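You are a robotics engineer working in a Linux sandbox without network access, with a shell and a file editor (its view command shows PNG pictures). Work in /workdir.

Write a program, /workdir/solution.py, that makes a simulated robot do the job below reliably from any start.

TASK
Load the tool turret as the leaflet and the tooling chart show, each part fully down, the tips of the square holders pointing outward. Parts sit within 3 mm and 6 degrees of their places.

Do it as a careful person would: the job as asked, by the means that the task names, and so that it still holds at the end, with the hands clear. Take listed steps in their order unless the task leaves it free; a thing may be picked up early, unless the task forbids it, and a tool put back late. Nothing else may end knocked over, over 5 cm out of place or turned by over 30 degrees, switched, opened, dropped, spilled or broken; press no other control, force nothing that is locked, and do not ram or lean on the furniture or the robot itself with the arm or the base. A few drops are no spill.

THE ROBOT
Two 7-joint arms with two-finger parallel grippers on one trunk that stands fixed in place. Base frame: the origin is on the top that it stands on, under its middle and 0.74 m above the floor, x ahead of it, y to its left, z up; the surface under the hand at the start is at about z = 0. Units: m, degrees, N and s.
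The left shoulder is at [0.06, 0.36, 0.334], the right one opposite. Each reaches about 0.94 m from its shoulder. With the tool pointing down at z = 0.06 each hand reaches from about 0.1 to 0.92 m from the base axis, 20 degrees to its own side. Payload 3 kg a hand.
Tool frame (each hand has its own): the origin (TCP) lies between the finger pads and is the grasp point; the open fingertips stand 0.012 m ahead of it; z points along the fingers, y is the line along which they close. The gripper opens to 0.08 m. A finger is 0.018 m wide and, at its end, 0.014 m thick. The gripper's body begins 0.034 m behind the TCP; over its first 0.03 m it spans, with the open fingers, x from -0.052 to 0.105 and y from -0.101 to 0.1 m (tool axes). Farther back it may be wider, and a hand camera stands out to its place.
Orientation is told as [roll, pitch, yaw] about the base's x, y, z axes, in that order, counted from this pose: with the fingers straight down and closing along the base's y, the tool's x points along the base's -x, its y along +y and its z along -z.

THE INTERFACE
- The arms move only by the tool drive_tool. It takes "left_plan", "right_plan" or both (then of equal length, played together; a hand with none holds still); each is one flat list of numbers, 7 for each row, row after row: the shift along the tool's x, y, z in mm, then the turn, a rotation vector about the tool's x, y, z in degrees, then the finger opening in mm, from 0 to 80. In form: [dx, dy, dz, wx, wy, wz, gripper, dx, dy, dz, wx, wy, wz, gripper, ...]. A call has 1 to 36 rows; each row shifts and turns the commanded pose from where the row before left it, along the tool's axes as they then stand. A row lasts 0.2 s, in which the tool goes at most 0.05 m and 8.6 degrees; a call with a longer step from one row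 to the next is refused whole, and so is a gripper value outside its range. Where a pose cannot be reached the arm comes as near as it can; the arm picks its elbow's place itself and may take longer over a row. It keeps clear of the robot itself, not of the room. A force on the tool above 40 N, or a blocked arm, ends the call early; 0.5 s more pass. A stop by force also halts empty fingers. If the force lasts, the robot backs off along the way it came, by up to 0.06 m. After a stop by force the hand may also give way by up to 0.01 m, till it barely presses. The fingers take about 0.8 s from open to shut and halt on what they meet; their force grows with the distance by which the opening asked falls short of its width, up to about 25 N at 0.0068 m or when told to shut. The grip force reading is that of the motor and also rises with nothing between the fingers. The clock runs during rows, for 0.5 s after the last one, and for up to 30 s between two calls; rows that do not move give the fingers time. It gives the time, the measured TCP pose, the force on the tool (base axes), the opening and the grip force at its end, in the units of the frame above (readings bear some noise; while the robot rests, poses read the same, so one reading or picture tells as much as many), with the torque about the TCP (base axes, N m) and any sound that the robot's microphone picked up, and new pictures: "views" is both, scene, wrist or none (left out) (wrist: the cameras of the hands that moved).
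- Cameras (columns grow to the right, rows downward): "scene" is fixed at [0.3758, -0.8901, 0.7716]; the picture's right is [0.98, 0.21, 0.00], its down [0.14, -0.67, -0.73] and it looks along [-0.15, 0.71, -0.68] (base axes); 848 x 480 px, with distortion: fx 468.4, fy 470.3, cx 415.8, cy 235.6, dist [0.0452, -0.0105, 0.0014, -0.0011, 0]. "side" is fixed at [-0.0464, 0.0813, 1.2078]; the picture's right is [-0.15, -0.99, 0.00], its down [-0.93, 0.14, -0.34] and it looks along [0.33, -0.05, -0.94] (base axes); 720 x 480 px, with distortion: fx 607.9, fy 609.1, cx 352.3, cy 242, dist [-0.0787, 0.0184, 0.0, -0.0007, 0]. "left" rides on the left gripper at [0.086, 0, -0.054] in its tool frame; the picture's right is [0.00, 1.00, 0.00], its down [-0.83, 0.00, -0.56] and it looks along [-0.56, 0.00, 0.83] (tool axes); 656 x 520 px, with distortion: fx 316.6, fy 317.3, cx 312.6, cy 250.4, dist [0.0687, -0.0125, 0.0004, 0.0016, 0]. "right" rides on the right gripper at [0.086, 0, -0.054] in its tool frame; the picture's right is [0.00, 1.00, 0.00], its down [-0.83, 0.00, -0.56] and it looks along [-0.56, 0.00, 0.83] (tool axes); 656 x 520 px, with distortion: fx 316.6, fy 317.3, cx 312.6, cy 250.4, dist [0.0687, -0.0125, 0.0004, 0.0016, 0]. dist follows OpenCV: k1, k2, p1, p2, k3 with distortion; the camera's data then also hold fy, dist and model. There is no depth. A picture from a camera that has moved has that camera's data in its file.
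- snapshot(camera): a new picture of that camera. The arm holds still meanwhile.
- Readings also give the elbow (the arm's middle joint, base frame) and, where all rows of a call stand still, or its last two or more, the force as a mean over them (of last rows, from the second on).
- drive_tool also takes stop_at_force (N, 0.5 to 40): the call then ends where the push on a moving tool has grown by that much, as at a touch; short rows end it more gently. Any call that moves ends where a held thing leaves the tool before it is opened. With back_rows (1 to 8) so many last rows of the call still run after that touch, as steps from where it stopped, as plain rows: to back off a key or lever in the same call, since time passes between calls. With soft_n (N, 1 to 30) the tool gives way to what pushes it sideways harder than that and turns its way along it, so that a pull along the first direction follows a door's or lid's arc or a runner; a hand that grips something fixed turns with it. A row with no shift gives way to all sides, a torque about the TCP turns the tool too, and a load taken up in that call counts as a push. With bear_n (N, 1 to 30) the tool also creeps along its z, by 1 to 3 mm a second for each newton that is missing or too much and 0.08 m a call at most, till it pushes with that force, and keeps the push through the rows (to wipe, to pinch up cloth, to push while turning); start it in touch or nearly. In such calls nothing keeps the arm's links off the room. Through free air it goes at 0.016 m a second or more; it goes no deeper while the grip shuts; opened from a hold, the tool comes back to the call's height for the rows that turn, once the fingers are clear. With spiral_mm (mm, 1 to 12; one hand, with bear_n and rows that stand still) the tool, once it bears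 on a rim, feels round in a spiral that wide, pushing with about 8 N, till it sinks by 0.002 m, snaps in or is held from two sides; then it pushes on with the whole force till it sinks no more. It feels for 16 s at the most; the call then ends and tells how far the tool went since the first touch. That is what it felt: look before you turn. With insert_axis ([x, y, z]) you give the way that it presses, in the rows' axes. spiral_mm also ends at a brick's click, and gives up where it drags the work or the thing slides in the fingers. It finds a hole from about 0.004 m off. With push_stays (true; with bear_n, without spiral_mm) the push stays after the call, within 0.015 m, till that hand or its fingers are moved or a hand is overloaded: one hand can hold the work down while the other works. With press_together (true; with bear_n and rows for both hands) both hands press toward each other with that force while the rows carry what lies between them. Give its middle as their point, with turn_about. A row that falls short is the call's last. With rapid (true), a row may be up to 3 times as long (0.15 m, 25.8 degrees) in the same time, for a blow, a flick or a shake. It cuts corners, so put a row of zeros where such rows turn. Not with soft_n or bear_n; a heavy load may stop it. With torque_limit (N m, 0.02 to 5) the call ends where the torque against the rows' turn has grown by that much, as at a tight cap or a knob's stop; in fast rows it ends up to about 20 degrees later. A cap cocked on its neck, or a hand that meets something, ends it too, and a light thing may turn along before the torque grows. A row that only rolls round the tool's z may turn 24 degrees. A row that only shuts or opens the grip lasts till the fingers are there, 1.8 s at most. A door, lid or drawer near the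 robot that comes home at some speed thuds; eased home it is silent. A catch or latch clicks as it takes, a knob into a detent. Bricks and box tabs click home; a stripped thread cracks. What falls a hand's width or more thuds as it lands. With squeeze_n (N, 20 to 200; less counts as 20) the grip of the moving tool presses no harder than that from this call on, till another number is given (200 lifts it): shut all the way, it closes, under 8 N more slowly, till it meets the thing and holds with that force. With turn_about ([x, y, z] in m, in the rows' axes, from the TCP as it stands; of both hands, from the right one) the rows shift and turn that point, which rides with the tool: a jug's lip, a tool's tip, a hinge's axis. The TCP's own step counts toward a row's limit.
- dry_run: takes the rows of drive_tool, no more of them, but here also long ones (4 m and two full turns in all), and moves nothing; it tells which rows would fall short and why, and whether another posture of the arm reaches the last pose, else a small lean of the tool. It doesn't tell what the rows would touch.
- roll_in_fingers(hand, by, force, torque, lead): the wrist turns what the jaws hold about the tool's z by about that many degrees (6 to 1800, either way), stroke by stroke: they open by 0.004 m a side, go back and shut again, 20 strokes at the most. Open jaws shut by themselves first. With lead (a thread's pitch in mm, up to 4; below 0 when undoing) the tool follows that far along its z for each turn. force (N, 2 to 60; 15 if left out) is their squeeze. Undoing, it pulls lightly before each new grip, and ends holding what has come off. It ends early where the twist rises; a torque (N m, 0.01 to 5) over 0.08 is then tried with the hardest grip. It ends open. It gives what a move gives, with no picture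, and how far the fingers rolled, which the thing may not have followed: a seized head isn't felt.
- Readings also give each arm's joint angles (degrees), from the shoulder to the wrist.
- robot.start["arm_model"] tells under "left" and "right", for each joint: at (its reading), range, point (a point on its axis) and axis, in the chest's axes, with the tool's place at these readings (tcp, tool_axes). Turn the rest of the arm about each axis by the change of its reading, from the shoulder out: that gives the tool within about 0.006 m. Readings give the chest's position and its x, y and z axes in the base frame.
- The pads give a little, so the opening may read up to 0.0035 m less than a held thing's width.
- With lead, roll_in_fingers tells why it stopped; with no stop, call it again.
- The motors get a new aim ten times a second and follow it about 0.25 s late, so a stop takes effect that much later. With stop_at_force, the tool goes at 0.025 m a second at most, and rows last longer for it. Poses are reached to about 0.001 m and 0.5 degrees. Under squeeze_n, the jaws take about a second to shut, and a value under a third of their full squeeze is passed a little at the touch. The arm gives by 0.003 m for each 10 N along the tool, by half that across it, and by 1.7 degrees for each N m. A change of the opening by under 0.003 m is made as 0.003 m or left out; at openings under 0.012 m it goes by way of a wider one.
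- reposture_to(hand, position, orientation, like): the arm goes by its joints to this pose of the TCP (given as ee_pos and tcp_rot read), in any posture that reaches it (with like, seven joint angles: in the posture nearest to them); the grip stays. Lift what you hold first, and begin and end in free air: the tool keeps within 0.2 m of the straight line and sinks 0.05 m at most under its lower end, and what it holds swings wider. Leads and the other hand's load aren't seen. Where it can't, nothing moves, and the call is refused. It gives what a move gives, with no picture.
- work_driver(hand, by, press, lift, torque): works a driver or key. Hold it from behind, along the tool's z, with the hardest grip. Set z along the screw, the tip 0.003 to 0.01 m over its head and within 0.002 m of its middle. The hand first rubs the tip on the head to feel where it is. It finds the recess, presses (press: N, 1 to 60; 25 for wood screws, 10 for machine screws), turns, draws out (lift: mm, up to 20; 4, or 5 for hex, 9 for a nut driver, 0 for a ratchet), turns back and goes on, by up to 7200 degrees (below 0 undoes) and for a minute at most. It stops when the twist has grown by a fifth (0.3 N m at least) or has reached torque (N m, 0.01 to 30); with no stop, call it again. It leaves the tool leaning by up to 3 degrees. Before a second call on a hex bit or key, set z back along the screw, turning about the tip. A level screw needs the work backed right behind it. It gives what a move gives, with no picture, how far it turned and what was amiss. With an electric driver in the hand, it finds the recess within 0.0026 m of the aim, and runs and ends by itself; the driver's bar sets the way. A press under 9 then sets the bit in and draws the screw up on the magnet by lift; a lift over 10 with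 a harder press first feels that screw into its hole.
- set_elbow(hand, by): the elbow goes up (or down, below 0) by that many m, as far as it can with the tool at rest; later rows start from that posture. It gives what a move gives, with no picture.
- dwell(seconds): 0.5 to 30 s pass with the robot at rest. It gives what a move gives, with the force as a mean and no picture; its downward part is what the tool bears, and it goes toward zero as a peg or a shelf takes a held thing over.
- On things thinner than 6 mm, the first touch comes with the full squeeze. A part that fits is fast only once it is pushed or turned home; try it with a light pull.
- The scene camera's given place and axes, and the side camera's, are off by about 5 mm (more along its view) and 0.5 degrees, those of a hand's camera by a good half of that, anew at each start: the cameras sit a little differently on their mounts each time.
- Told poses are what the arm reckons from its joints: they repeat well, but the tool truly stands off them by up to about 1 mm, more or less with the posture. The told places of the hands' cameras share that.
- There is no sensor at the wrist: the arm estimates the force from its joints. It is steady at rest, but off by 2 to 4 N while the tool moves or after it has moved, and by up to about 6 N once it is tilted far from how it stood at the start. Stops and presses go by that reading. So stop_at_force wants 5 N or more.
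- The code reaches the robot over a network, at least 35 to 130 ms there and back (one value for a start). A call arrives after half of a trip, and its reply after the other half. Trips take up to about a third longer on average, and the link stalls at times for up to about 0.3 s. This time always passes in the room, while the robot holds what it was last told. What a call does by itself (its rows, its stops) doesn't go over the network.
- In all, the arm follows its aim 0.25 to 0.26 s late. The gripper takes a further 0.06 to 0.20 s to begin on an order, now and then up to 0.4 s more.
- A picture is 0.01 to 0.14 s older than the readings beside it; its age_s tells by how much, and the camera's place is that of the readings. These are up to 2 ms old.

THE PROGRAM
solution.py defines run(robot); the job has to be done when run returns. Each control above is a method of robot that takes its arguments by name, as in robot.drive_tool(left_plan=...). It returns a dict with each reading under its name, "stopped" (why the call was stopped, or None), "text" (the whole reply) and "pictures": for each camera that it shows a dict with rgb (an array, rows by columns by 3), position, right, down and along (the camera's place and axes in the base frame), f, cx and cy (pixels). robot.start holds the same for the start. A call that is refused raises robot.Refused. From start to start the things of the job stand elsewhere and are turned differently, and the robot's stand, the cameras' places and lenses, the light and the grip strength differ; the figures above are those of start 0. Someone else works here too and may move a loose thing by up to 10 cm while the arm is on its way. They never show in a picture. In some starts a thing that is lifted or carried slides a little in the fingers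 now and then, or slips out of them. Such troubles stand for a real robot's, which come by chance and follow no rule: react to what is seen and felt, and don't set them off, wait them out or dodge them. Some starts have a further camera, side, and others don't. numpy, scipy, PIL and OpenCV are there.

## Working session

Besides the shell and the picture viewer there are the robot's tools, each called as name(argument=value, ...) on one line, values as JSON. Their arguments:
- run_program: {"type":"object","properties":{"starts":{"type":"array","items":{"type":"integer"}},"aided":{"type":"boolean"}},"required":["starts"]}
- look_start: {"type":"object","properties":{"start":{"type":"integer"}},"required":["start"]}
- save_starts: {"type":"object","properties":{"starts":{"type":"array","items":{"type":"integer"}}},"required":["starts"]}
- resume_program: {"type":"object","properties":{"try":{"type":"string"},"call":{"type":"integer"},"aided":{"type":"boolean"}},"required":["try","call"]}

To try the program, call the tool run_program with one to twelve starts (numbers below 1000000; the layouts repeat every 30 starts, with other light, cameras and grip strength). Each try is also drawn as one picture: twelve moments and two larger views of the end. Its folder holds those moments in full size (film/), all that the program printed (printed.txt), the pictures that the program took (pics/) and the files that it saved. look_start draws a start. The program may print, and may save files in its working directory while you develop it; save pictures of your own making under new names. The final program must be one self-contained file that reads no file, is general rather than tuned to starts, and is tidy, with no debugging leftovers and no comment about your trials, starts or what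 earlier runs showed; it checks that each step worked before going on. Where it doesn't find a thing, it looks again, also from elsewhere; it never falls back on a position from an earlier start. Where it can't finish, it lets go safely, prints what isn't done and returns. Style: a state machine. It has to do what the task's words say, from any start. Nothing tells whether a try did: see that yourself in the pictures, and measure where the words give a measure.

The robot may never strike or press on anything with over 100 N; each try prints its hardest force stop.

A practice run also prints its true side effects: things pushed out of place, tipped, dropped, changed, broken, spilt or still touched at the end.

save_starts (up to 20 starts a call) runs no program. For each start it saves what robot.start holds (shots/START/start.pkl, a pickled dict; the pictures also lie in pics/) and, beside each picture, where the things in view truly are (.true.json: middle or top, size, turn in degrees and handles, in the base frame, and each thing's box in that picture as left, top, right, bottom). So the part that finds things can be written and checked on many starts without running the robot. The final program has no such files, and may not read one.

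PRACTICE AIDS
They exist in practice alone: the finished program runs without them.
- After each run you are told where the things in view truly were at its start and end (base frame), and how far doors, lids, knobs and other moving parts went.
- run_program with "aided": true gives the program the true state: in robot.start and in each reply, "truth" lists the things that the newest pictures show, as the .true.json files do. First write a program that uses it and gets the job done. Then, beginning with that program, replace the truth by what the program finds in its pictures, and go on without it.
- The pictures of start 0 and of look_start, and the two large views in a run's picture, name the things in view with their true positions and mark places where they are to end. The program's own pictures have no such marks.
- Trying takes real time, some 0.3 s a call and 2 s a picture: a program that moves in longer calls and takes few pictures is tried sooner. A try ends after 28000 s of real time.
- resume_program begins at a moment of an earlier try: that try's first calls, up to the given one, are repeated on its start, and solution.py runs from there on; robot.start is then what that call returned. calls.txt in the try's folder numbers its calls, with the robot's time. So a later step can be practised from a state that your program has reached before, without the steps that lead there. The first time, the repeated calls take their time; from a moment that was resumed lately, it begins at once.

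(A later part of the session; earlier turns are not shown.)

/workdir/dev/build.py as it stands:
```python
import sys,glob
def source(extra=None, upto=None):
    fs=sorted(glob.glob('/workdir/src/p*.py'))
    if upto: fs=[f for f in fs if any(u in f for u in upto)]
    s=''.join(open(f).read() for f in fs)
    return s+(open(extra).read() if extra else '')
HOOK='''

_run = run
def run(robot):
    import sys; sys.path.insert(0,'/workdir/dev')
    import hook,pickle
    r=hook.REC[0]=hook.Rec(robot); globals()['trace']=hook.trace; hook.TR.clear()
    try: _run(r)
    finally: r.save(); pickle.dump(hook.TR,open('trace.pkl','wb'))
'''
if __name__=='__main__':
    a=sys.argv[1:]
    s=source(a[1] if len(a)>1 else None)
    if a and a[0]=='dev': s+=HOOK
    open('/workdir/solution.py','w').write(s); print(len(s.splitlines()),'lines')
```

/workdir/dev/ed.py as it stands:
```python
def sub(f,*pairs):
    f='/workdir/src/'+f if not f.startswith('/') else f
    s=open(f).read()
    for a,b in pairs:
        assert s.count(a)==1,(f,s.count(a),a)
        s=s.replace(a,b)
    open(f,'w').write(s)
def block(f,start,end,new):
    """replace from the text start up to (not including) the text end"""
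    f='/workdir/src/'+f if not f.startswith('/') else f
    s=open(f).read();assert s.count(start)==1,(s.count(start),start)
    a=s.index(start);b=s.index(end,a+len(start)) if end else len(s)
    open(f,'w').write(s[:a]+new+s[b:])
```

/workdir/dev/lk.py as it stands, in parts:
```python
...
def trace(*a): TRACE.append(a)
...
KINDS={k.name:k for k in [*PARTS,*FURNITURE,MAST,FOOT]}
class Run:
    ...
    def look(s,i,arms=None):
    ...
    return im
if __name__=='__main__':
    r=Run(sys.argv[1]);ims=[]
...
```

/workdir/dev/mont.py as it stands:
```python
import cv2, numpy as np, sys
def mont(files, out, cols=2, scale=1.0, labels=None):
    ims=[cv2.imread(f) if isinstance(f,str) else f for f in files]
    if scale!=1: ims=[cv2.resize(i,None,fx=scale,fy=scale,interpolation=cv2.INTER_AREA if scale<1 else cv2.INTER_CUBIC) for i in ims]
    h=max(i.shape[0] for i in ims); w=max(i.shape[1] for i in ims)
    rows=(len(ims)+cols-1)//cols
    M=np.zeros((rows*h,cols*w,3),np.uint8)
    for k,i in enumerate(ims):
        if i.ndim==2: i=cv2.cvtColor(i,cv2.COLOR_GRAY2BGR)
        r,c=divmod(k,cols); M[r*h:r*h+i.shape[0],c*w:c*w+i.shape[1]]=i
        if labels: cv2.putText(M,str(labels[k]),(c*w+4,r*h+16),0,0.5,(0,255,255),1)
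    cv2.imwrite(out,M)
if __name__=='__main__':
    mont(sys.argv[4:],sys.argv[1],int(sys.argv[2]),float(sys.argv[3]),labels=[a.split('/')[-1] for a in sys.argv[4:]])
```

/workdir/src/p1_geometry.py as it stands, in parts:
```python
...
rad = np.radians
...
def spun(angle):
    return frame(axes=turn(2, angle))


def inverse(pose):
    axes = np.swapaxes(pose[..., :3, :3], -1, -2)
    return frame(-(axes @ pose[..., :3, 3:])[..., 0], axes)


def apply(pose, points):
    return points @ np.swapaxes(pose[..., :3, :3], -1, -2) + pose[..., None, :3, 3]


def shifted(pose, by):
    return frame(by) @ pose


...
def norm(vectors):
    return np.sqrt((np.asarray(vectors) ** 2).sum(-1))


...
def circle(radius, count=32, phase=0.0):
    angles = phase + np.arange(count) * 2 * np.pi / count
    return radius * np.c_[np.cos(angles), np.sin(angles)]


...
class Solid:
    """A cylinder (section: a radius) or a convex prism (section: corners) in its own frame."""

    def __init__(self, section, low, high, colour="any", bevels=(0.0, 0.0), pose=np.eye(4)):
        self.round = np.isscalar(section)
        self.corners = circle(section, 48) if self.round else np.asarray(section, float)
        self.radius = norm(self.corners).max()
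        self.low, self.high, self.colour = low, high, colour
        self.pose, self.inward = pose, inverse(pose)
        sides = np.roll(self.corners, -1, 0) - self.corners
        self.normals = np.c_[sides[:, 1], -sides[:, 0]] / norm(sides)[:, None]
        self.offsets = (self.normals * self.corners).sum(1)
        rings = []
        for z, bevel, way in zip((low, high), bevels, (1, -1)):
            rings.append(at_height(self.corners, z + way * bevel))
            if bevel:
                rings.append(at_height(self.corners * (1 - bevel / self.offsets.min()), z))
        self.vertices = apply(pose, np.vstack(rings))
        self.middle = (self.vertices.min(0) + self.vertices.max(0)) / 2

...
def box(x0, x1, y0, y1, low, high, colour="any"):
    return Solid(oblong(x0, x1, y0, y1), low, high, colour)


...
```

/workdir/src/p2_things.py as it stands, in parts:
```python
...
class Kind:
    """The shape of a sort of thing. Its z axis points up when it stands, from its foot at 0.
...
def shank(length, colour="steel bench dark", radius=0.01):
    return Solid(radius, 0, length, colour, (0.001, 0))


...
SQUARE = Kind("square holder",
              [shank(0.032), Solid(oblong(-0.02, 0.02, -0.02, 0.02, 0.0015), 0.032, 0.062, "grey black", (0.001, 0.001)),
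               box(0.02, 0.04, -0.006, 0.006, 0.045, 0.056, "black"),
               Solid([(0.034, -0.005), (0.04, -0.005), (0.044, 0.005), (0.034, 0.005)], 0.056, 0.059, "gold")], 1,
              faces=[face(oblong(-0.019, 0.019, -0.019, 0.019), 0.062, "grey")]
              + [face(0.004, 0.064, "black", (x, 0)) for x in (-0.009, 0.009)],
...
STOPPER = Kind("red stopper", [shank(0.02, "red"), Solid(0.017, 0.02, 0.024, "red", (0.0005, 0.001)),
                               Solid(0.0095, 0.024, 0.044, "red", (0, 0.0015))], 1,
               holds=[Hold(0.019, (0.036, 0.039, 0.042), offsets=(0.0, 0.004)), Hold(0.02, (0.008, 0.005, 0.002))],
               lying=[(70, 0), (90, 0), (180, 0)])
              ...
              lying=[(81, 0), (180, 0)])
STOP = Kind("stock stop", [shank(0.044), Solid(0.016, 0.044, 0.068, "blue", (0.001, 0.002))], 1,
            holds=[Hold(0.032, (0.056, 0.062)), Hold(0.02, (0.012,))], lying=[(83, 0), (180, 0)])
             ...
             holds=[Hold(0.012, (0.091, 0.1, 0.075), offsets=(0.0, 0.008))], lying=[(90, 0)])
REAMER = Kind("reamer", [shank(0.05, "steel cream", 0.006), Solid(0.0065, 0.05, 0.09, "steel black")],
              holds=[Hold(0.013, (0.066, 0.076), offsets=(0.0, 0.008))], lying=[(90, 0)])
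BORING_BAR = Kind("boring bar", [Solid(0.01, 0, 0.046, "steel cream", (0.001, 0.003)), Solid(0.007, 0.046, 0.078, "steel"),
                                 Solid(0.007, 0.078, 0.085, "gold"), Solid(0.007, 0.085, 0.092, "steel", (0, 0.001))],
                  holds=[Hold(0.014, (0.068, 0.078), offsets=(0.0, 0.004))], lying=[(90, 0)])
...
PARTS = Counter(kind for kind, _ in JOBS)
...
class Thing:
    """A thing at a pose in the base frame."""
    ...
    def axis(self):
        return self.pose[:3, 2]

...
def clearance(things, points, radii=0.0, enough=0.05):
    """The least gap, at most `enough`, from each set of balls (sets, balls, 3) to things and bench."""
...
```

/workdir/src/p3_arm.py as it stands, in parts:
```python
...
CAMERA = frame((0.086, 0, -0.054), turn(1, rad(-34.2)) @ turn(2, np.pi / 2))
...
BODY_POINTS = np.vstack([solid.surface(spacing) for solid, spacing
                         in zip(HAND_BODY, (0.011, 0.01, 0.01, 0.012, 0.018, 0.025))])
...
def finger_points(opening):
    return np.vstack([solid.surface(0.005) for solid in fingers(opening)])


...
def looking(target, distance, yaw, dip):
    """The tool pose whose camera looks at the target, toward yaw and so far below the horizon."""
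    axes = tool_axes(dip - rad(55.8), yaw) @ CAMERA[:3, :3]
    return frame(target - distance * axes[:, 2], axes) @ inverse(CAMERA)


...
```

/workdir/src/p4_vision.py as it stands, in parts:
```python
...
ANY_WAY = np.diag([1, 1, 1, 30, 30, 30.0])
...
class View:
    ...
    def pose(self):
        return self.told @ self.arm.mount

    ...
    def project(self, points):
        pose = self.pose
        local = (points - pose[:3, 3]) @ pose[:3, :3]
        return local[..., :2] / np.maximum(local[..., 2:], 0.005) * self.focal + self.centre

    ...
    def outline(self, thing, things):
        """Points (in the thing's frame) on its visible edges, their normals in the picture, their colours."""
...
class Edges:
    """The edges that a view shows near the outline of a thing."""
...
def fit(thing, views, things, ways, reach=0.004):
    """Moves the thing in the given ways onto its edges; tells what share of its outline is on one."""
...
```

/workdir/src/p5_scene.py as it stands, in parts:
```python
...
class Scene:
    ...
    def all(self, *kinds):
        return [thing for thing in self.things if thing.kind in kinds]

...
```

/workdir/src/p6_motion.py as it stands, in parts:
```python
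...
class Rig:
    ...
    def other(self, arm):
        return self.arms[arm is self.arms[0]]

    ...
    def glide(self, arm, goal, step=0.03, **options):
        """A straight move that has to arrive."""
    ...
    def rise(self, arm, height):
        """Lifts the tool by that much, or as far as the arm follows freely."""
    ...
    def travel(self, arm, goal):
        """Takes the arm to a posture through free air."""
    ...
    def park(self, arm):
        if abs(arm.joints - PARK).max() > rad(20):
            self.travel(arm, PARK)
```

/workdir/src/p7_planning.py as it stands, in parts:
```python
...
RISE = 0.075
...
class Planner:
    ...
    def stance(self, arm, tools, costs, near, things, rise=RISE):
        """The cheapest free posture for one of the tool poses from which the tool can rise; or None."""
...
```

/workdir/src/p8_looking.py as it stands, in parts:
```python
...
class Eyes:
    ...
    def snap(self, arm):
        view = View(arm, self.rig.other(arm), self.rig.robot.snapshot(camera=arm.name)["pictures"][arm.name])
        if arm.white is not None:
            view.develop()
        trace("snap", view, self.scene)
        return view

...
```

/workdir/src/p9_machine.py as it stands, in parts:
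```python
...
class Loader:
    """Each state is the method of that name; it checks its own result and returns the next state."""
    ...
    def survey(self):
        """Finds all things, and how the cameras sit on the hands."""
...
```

View /workdir/view/a.png

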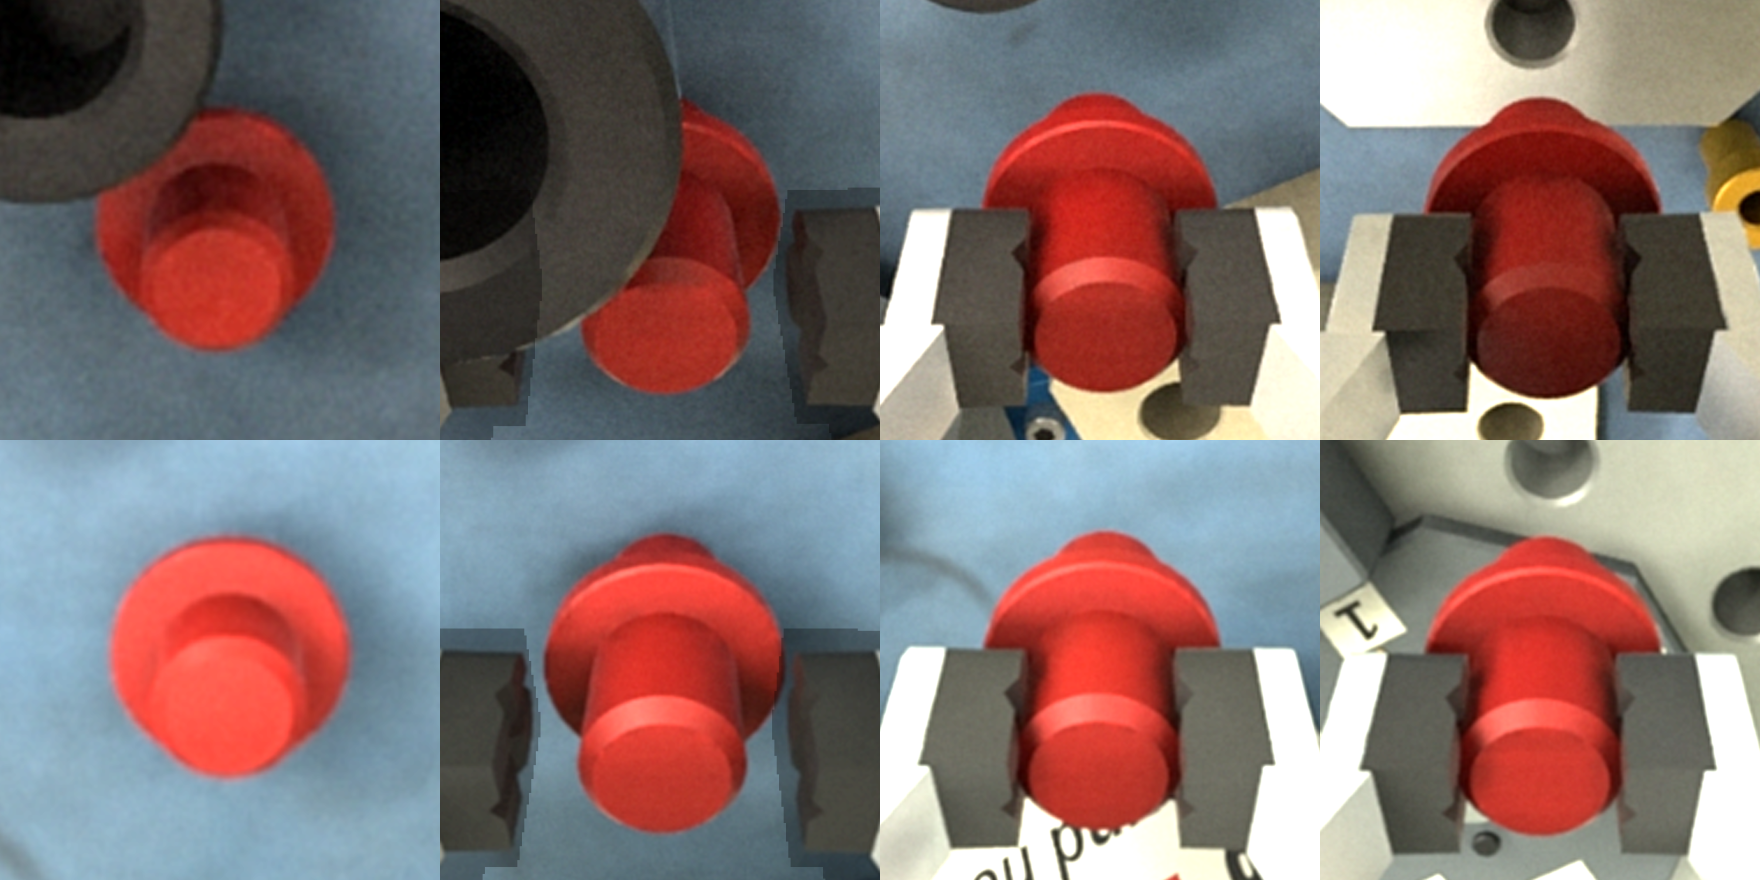

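```bash
cd /workdir/dev && cat > x_prof.py <<'E'

def run(robot):
    m=Loader(robot);m.survey();rig,sc,pl=m.rig,m.scene,m.planner;done=Counter()
    for part in sc.all(*PARTS):
        if part.axis[2]<0.99 or done[part.kind]>=(2 if part.kind in(STOPPER,SQUARE) else 1): continue
        d=0.07 if part.kind.length<0.05 else 0.09
        aim=part.middle+Z*(0.014 if part.kind.length>0.08 else 0)
        tools=np.array([looking(aim,d,rad(y),rad(dip))@CAMERA@spun(roll)@inverse(CAMERA) for dip in(8,16,24) for y in range(0,360,15) for roll in(np.pi,0)])
        costs=np.repeat([0,1.5,3.],48)
        for h in(0,0.03,RISE):
            g=clearance(sc.things,apply(shifted(tools,h*Z),np.vstack([BODY_POINTS,finger_points(0.08)])));costs[g<0.005]=np.inf
        c=[(s,a) for a in rig.arms if (s:=pl.stance(a,tools,costs,a.joints,sc.things))]
        if not c: print('none',part.kind.name);continue
        s,arm=min(c,key=lambda x:x[0].cost)
        try:
            rig.park(rig.other(arm));rig.travel(arm,s.hover);rig.glide(arm,s.tool,0.005,stop_at_force=7);m.eyes.snap(arm);trace('prof',part);done[part.kind]+=1
        except Trouble as e: print(e)
        rig.rise(arm,0.1)
E
cd .. && python dev/build.py dev dev/x_prof.py
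```

```text
1840 lines
```

run_program(starts=[3,0], aided=true)

```text
start 3: the program ran to its end; ended at 235 s after 117 calls; force stops 0; side effects: none; picture: runs/014_start3/film.png
truly, at the start (base frame, m): round tool holder middle [0.111, 0.163, 0.034], turned 104.0 degrees; round tool holder middle [0.163, 0.063, 0.034], turned -106.0 degrees; round tool holder middle [0.13, -0.452, 0.034], turned 92.0 degrees; round tool holder middle [0.457, -0.545, 0.034], turned 59.0 degrees; square tool holder middle [0.542, 0.189, 0.033], turned -134.0 degrees; square tool holder middle [0.174, -0.168, 0.033], turned 155.0 degrees; blanking stopper middle [0.206, 0.072, 0.022], turned -26.0 degrees; blanking stopper middle [0.421, -0.413, 0.022], turned 102.0 degrees; reducing sleeve middle [0.454, 0.198, 0.019], turned -85.0 degrees; reducing sleeve middle [0.407, -0.252, 0.019], turned 110.0 degrees; twist drill middle [0.368, 0.321, 0.062], turned -94.0 degrees; reamer middle [0.334, -0.51, 0.049], turned -90.0 degrees; boring bar middle [0.423, 0.317, 0.05], turned -94.0 degrees; stock stop middle [0.166, -0.27, 0.014], turned -48.0 degrees; leaflet middle [0.622, -0.08, 0.133], turned -93.0 degrees; tooling chart middle [0.628, -0.552, 0.133], turned -78.0 degrees
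truly, at the end (base frame, m): round tool holder middle [0.111, 0.163, 0.034], turned 104.0 degrees; round tool holder middle [0.163, 0.063, 0.034], turned -106.0 degrees; round tool holder middle [0.13, -0.452, 0.034], turned 92.0 degrees; round tool holder middle [0.457, -0.545, 0.034], turned 59.0 degrees; square tool holder middle [0.542, 0.189, 0.033], turned -134.0 degrees; square tool holder middle [0.174, -0.168, 0.033], turned 155.0 degrees; blanking stopper middle [0.206, 0.072, 0.022], turned -26.0 degrees; blanking stopper middle [0.421, -0.413, 0.022], turned 102.0 degrees; reducing sleeve middle [0.454, 0.198, 0.019], turned -85.0 degrees; reducing sleeve middle [0.407, -0.252, 0.019], turned 110.0 degrees; twist drill middle [0.368, 0.321, 0.062], turned -94.0 degrees; reamer middle [0.334, -0.51, 0.049], turned -90.0 degrees; boring bar middle [0.423, 0.317, 0.05], turned -94.0 degrees; stock stop middle [0.166, -0.27, 0.014], turned -48.0 degrees; holder stand middle [0.345, 0.112, 0.019], turned -79.0 degrees; tool stand middle [0.368, 0.321, 0.016], turned -94.0 degrees

start 0: the program ran to its end; ended at 219 s after 111 calls; force stops 0; side effects: none; picture: runs/014_start0/film.png
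truly, at the start (base frame, m): round tool holder middle [0.475, 0.374, 0.034], turned 93.0 degrees; round tool holder middle [0.187, 0.09, 0.034], turned -27.0 degrees; round tool holder middle [0.339, -0.485, 0.034], turned -4.0 degrees; round tool holder middle [0.463, -0.157, 0.034], turned -68.0 degrees; square tool holder middle [0.155, 0.21, 0.033], turned -62.0 degrees; square tool holder middle [0.295, -0.329, 0.033], turned -10.0 degrees; blanking stopper middle [0.386, 0.254, 0.022], turned 129.0 degrees; blanking stopper middle [0.122, -0.16, 0.022], turned -76.0 degrees; reducing sleeve middle [0.419, 0.176, 0.019], turned 107.0 degrees; reducing sleeve middle [0.067, -0.235, 0.019], turned -113.0 degrees; twist drill middle [0.279, 0.426, 0.062], turned -74.0 degrees; reamer middle [0.315, -0.4, 0.049], turned -90.0 degrees; boring bar middle [0.332, 0.441, 0.05], turned -74.0 degrees; stock stop middle [0.217, -0.474, 0.034], turned 35.0 degrees; leaflet middle [0.609, 0.12, 0.133], turned -84.0 degrees; tooling chart middle [0.644, -0.378, 0.133], turned -88.0 degrees
truly, at the end (base frame, m): round tool holder middle [0.475, 0.374, 0.034], turned 93.0 degrees; round tool holder middle [0.187, 0.09, 0.034], turned -27.0 degrees; round tool holder middle [0.339, -0.485, 0.034], turned -4.0 degrees; round tool holder middle [0.463, -0.157, 0.034], turned -68.0 degrees; square tool holder middle [0.155, 0.21, 0.033], turned -62.0 degrees; square tool holder middle [0.295, -0.329, 0.033], turned -10.0 degrees; blanking stopper middle [0.386, 0.254, 0.022], turned 129.0 degrees; blanking stopper middle [0.122, -0.16, 0.022], turned -76.0 degrees; reducing sleeve middle [0.419, 0.176, 0.019], turned 107.0 degrees; reducing sleeve middle [0.067, -0.235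, 0.019], turned -113.0 degrees; twist drill middle [0.279, 0.426, 0.062], turned -74.0 degrees; reamer middle [0.315, -0.4, 0.049], turned -90.0 degrees; boring bar middle [0.332, 0.441, 0.05], turned -74.0 degrees; stock stop middle [0.217, -0.474, 0.034], turned 35.0 degrees; holder stand middle [0.299, 0.282, 0.019], turned -90.0 degrees; leaflet middle [0.609, 0.12, 0.133], turned -84.0 degrees
```

```bash
cd /workdir/dev && cat > pf.py <<'E'
from lk import *
def rect(v,th,z0,z1,half,S):
    """orthographic-like resampling on the vertical plane through the axis (corrected for tangent rays)"""
    c=th.pose[:3,3]*(1,1,0);w=v.pose[:3,3]-c;w[2]=0;w/=norm(w);u=np.cross(Z,w)
    U,Zz=np.meshgrid(np.arange(-half*S,half*S)/S/1000,np.arange(z1*S,z0*S,-1)/S/1000)
    P=c+U[...,None]*u+Zz[...,None]*Z;px=v.project(P).astype(np.float32)
    im=cv2.remap(v.rgb[:,:,::-1],px,None,cv2.INTER_CUBIC);im=(255*(im/255.)**0.6).astype(np.uint8).copy()
    p,n,col=v.outline(th,[th]);W=apply(th.pose,p);o=v.pose[:3,3];t=((c-o)@w)/((W-o)@w);Q=o+t[:,None]*(W-o)
    for a,b in zip(((Q-c)@u*1000+half)*S,(z1-Q[:,2]*1000)*S): cv2.circle(im,(int(a),int(b)),1,(0,255,0),-1)
    for z in range(0,z1,10): cv2.line(im,(0,int((z1-z)*S)),(12,int((z1-z)*S)),(0,255,255),1);cv2.putText(im,str(z),(14,int((z1-z)*S)+4),0,0.4,(0,255,255))
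    return im
def profs(kinds):
  for run in('014_start3','014_start0'):
    r=Run(run)
    for t in r.T:
        if t[2]=='prof' and t[3][0] in kinds:
            v,sc,arm=r.look(t[0]);th=Thing(KINDS[t[3][0]],t[3][1]);yield run,v,th,sc
if __name__=='__main__':
  ims=[];z0,z1,half,S=map(int,sys.argv[1:5])
  for run,v,th,sc in profs(sys.argv[5:]):
    p0=th.pose;e=fit(th,[v],[th],ANY_WAY[[0,1,2]+([5] if th.kind is SQUARE else [])],0.002)
    print(run,th.kind.name,th.middle,'cam',(v.pose[:3,3]-th.middle)*1000,'moved',(th.pose-p0)[:3,3]*1000,round(e,2));ims.append(rect(v,th,z0,z1,half,S))
  mont(ims,'/workdir/view/a.png',len(ims))
E
python pf.py -6 50 20 11 'red stopper'
```

```text
014_start3 red stopper [0.2  0.07 0.02] cam [-50.24  32.03  18.83] moved [-1.12  1.12  0.09] 0.41
014_start3 red stopper [ 0.42 -0.41  0.02] cam [ 42.77 -47.12   9.88] moved [-0.2   1.64  0.45] 0.37
014_start0 red stopper [0.39 0.25 0.02] cam [ 59.86 -33.22   6.53] moved [ 0.07 -1.64  0.42] 0.5
014_start0 red stopper [ 0.12 -0.16  0.02] cam [49.26 49.22  8.83] moved [ 0.39 -0.76 -0.17] 0.34
```

View /workdir/view/a.png

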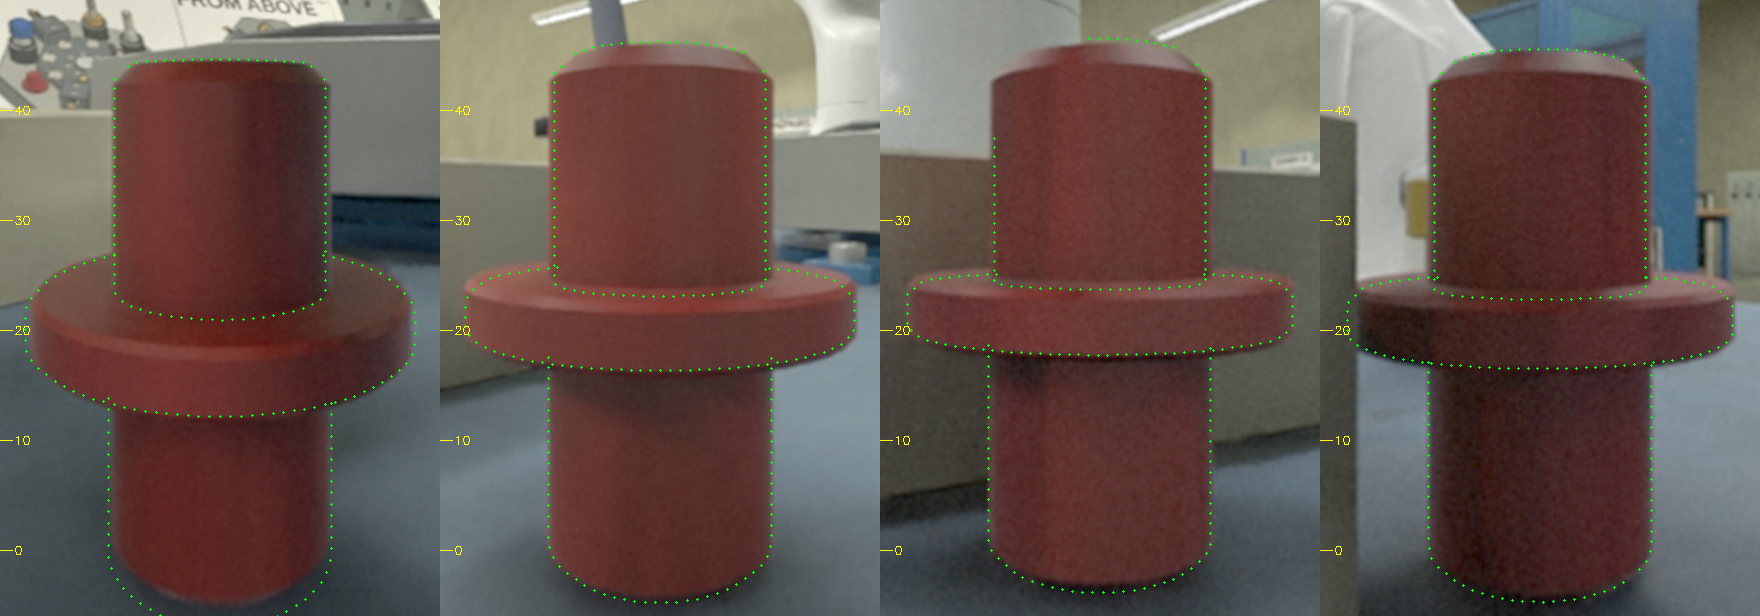

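```bash
cd /workdir/dev && python pf.py -6 74 26 6 'round holder' 'stock stop' 'sleeve' && cp ../view/a.png ../view/b.png && python pf.py -6 74 48 4 'square holder' && cp ../view/a.png ../view/c.png && python pf.py 20 126 16 6 'boring bar' 'reamer' 'twist drill' && python -c "
import cv2,numpy as np
a=[cv2.imread(f'/workdir/view/{x}.png') for x in 'bca'];w=max(i.shape[1] for i in a)
cv2.imwrite('/workdir/view/a.png',np.vstack([np.pad(i,((0,0),(0,w-i.shape[1]),(0,0))) for i in a]))"
```

```text
014_start3 round holder [0.11 0.16 0.03] cam [ 79.95 -22.76  12.7 ] moved [-0.6   1.05  0.15] 0.68
014_start3 sleeve [0.45 0.2  0.02] cam [44.88 50.03  9.24] moved [-0.24 -1.18  0.15] 0.71
014_start0 round holder [ 0.46 -0.16  0.03] cam [ 44.98 -81.79  12.43] moved [-0.62  0.96  0.36] 0.62
014_start0 stock stop [ 0.22 -0.47  0.03] cam [ 80.2  -46.96  10.31] moved [-0.6  -0.23  0.68] 0.49
014_start0 sleeve [0.42 0.18 0.02] cam [ 49.57 -47.82   6.46] moved [-1.1  -1.84  0.3 ] 0.62
014_start3 square holder [0.55 0.2  0.03] cam [39.84 74.98 11.28] moved [ 0.47 -0.07 -0.3 ] 0.57
014_start3 square holder [ 0.18 -0.17  0.03] cam [ 62.4  -58.06  11.38] moved [ 0.42 -0.15  0.07] 0.62
014_start0 square holder [ 0.28 -0.33  0.03] cam [81.55 45.58 11.05] moved [-0.87 -0.8   0.34] 0.44
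014_start0 square holder [0.15 0.22 0.03] cam [ 90.26 -25.95  11.32] moved [-0.85  0.46  0.28] 0.51
014_start3 reamer [ 0.33 -0.51  0.05] cam [ 55.88 -60.43  25.52] moved [0.41 1.02 0.32] 0.41
014_start3 twist drill [0.37 0.32 0.06] cam [82.68 25.01 27.72] moved [-0.73  0.31 -1.16] 0.53
014_start3 boring bar [0.42 0.32 0.05] cam [71.44 43.98 27.09] moved [ 1.3   0.95 -0.92] 0.41
014_start0 boring bar [0.33 0.44 0.05] cam [75.3  43.67 25.08] moved [ 1.96  0.57 -0.63] 0.39
014_start0 twist drill [0.28 0.42 0.06] cam [78.87 44.73 25.56] moved [-1.18 -1.84 -0.2 ] 0.5
014_start0 reamer [ 0.31 -0.4   0.05] cam [92.87 -0.46 27.49] moved [-0.1  -0.79 -1.69] 0.4
```

View /workdir/view/a.png

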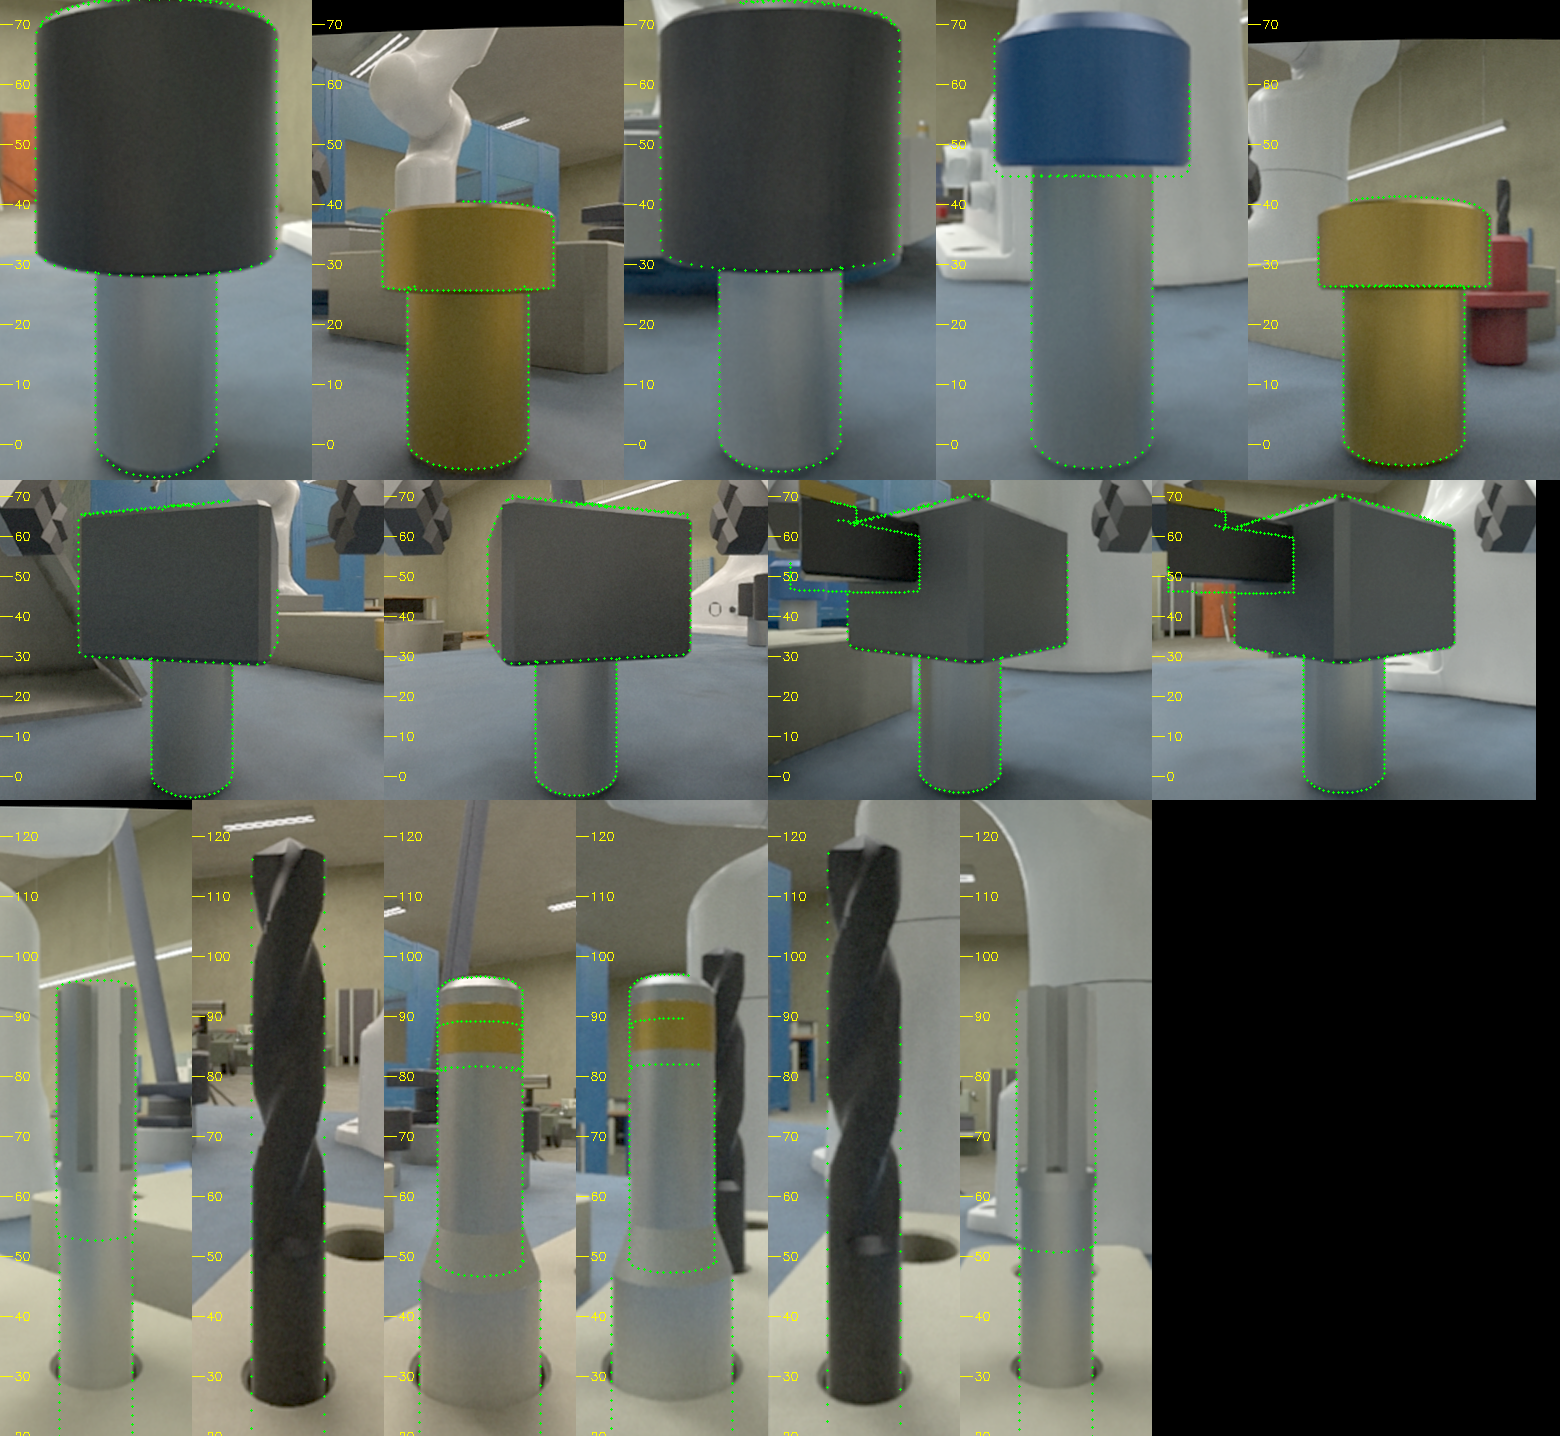

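```bash
cd /workdir/dev && python - <<'E'
from ed import *
sub('p1_geometry.py',('colour="any", bevels=(0.0, 0.0), pose=np.eye(4)):','colour="any", bevels=(0.0, 0.0), pose=np.eye(4), taper=1):'),
('zip((low, high), bevels, (1, -1)):','zip((low, high), bevels, (1, -taper)):'))
sub('p2_things.py',('box(0.02, 0.04, -0.006, 0.006, 0.045, 0.056, "black")','box(0.02, 0.04, -0.006, 0.006, 0.047, 0.059, "black dark")'),
('(0.034, 0.005)], 0.056, 0.059, "gold")','(0.034, 0.005)], 0.059, 0.062, "gold")'),
('[shank(0.044), Solid(0.016, 0.044, 0.068, "blue", (0.001, 0.002))]','[shank(0.046), Solid(0.016, 0.046, 0.068, "blue", (0.0005, 0.003))]'),
('[shank(0.05, "steel cream", 0.006), Solid(0.0065, 0.05, 0.09, "steel black")]','[shank(0.06, "steel cream", 0.006), Solid(0.0065, 0.06, 0.09, "steel black")]'),
('''[Solid(0.01, 0, 0.046, "steel cream", (0.001, 0.003)), Solid(0.007, 0.046, 0.078, "steel"),
                                 Solid(0.007, 0.078, 0.085, "gold"), Solid(0.007, 0.085, 0.092, "steel", (0, 0.001))]''',
'''[Solid(0.01, 0, 0.052, "steel cream", (0.001, 0.003), taper=3),
                                 Solid(0.007, 0.052, 0.08, "steel"), Solid(0.007, 0.08, 0.088, "gold"),
                                 Solid(0.007, 0.088, 0.092, "steel", (0, 0.0015))]'''))
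E
cat > shp.py <<'E'
from pf import *
from scipy.optimize import least_squares
def hulld(P,pix):
    H=cv2.convexHull(P.astype(np.float32),returnPoints=False)[:,0];Q=P[H];S=np.roll(Q,-1,0)-Q;N=S[:,::-1]*(1,-1)/norm(S)[:,None]
    return ((pix[:,None]-Q)*N).sum(-1).max(1)
def shape(make,p0,obs,names):
    p=np.array(p0,float);sh=np.zeros((len(obs),3))
    for reach in(0.0012,0.0007,0.0005):
        K=make(p/1000);E=[]
        for k,(v,P) in enumerate(obs):
            for s,sol in enumerate(K.solids):
                th=Thing(Kind('x',[sol]),shifted(P,sh[k]/1000));rest=Thing(Kind('y',[Solid(o.radius-0.001,o.low+0.001,o.high-0.001) for o in K.solids if o is not sol]),th.pose)
                e=Edges(v,th,[rest],reach);g=e.weights*e.likeness>0.3
                if g.any(): E.append((k,s,e.found[g],e.weights[g]))
        def res(x):
            K=make(x[:len(p)]/1000);S=x[len(p):].reshape(-1,3)
            return np.concatenate([w*hulld(obs[k][0].project(apply(shifted(obs[k][1],S[k]/1000),K.solids[s].vertices)),f) for k,s,f,w in E]+[S.ravel()*1.0,(x[:len(p)]-p0)*0.5])
        r=least_squares(res,np.r_[p,sh.ravel()],loss='cauchy',f_scale=0.5,diff_step=None,x_scale=1,max_nfev=12);p=r.x[:len(p)];sh=r.x[len(p):].reshape(-1,3)
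    print(dict(zip(names,np.round(p,2).tolist())),'med',np.median(abs(r.fun)).round(2),'shift',sh.round(1).tolist());return p
if __name__=='__main__':
    obs=[]
    for run,v,th,sc in profs(['red stopper']): fit(th,[v],[th],ANY_WAY[:3],0.002);obs.append((v,th.pose))
    mk=lambda p:Kind('s',[Solid(p[0],0,p[2],'red',(p[1],0)),Solid(0.017,p[2],p[3],'red',(abs(p[4]),abs(p[5]))),Solid(p[6],p[3],0.044,'red',(0,p[7]))])
    for o in (obs[:1],obs[1:2],obs[2:3],obs[3:],obs[1:]): shape(mk,[10,1.5,20,24.5,0.4,0.8,10,1.5],o,'r b0 low high b1 b2 rk b3'.split())
E
python shp.py
```

```text
{'r': 9.99, 'b0': 1.79, 'low': 19.44, 'high': 23.85, 'b1': 0.0, 'b2': 0.49, 'rk': 9.89, 'b3': 1.9} med 0.13 shift [[1.2, -0.8, 0.1]]
{'r': 9.97, 'b0': 1.47, 'low': 20.31, 'high': 24.85, 'b1': 0.08, 'b2': 0.49, 'rk': 10.0, 'b3': 2.28} med 0.14 shift [[0.4, -0.4, -0.1]]
{'r': 10.02, 'b0': 1.5, 'low': 20.37, 'high': 24.93, 'b1': -0.0, 'b2': 0.56, 'rk': 10.0, 'b3': 2.05} med 0.2 shift [[-0.0, 0.1, -0.3]]
{'r': 9.97, 'b0': 1.32, 'low': 20.22, 'high': 24.79, 'b1': 0.0, 'b2': 0.47, 'rk': 10.05, 'b3': 2.15} med 0.17 shift [[0.1, 0.1, -0.0]]
{'r': 9.97, 'b0': 1.51, 'low': 20.36, 'high': 24.9, 'b1': 0.06, 'b2': 0.52, 'rk': 9.99, 'b3': 2.15} med 0.17 shift [[0.4, -0.4, -0.2], [0.1, -0.0, -0.3], [0.4, 0.3, -0.1]]
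```

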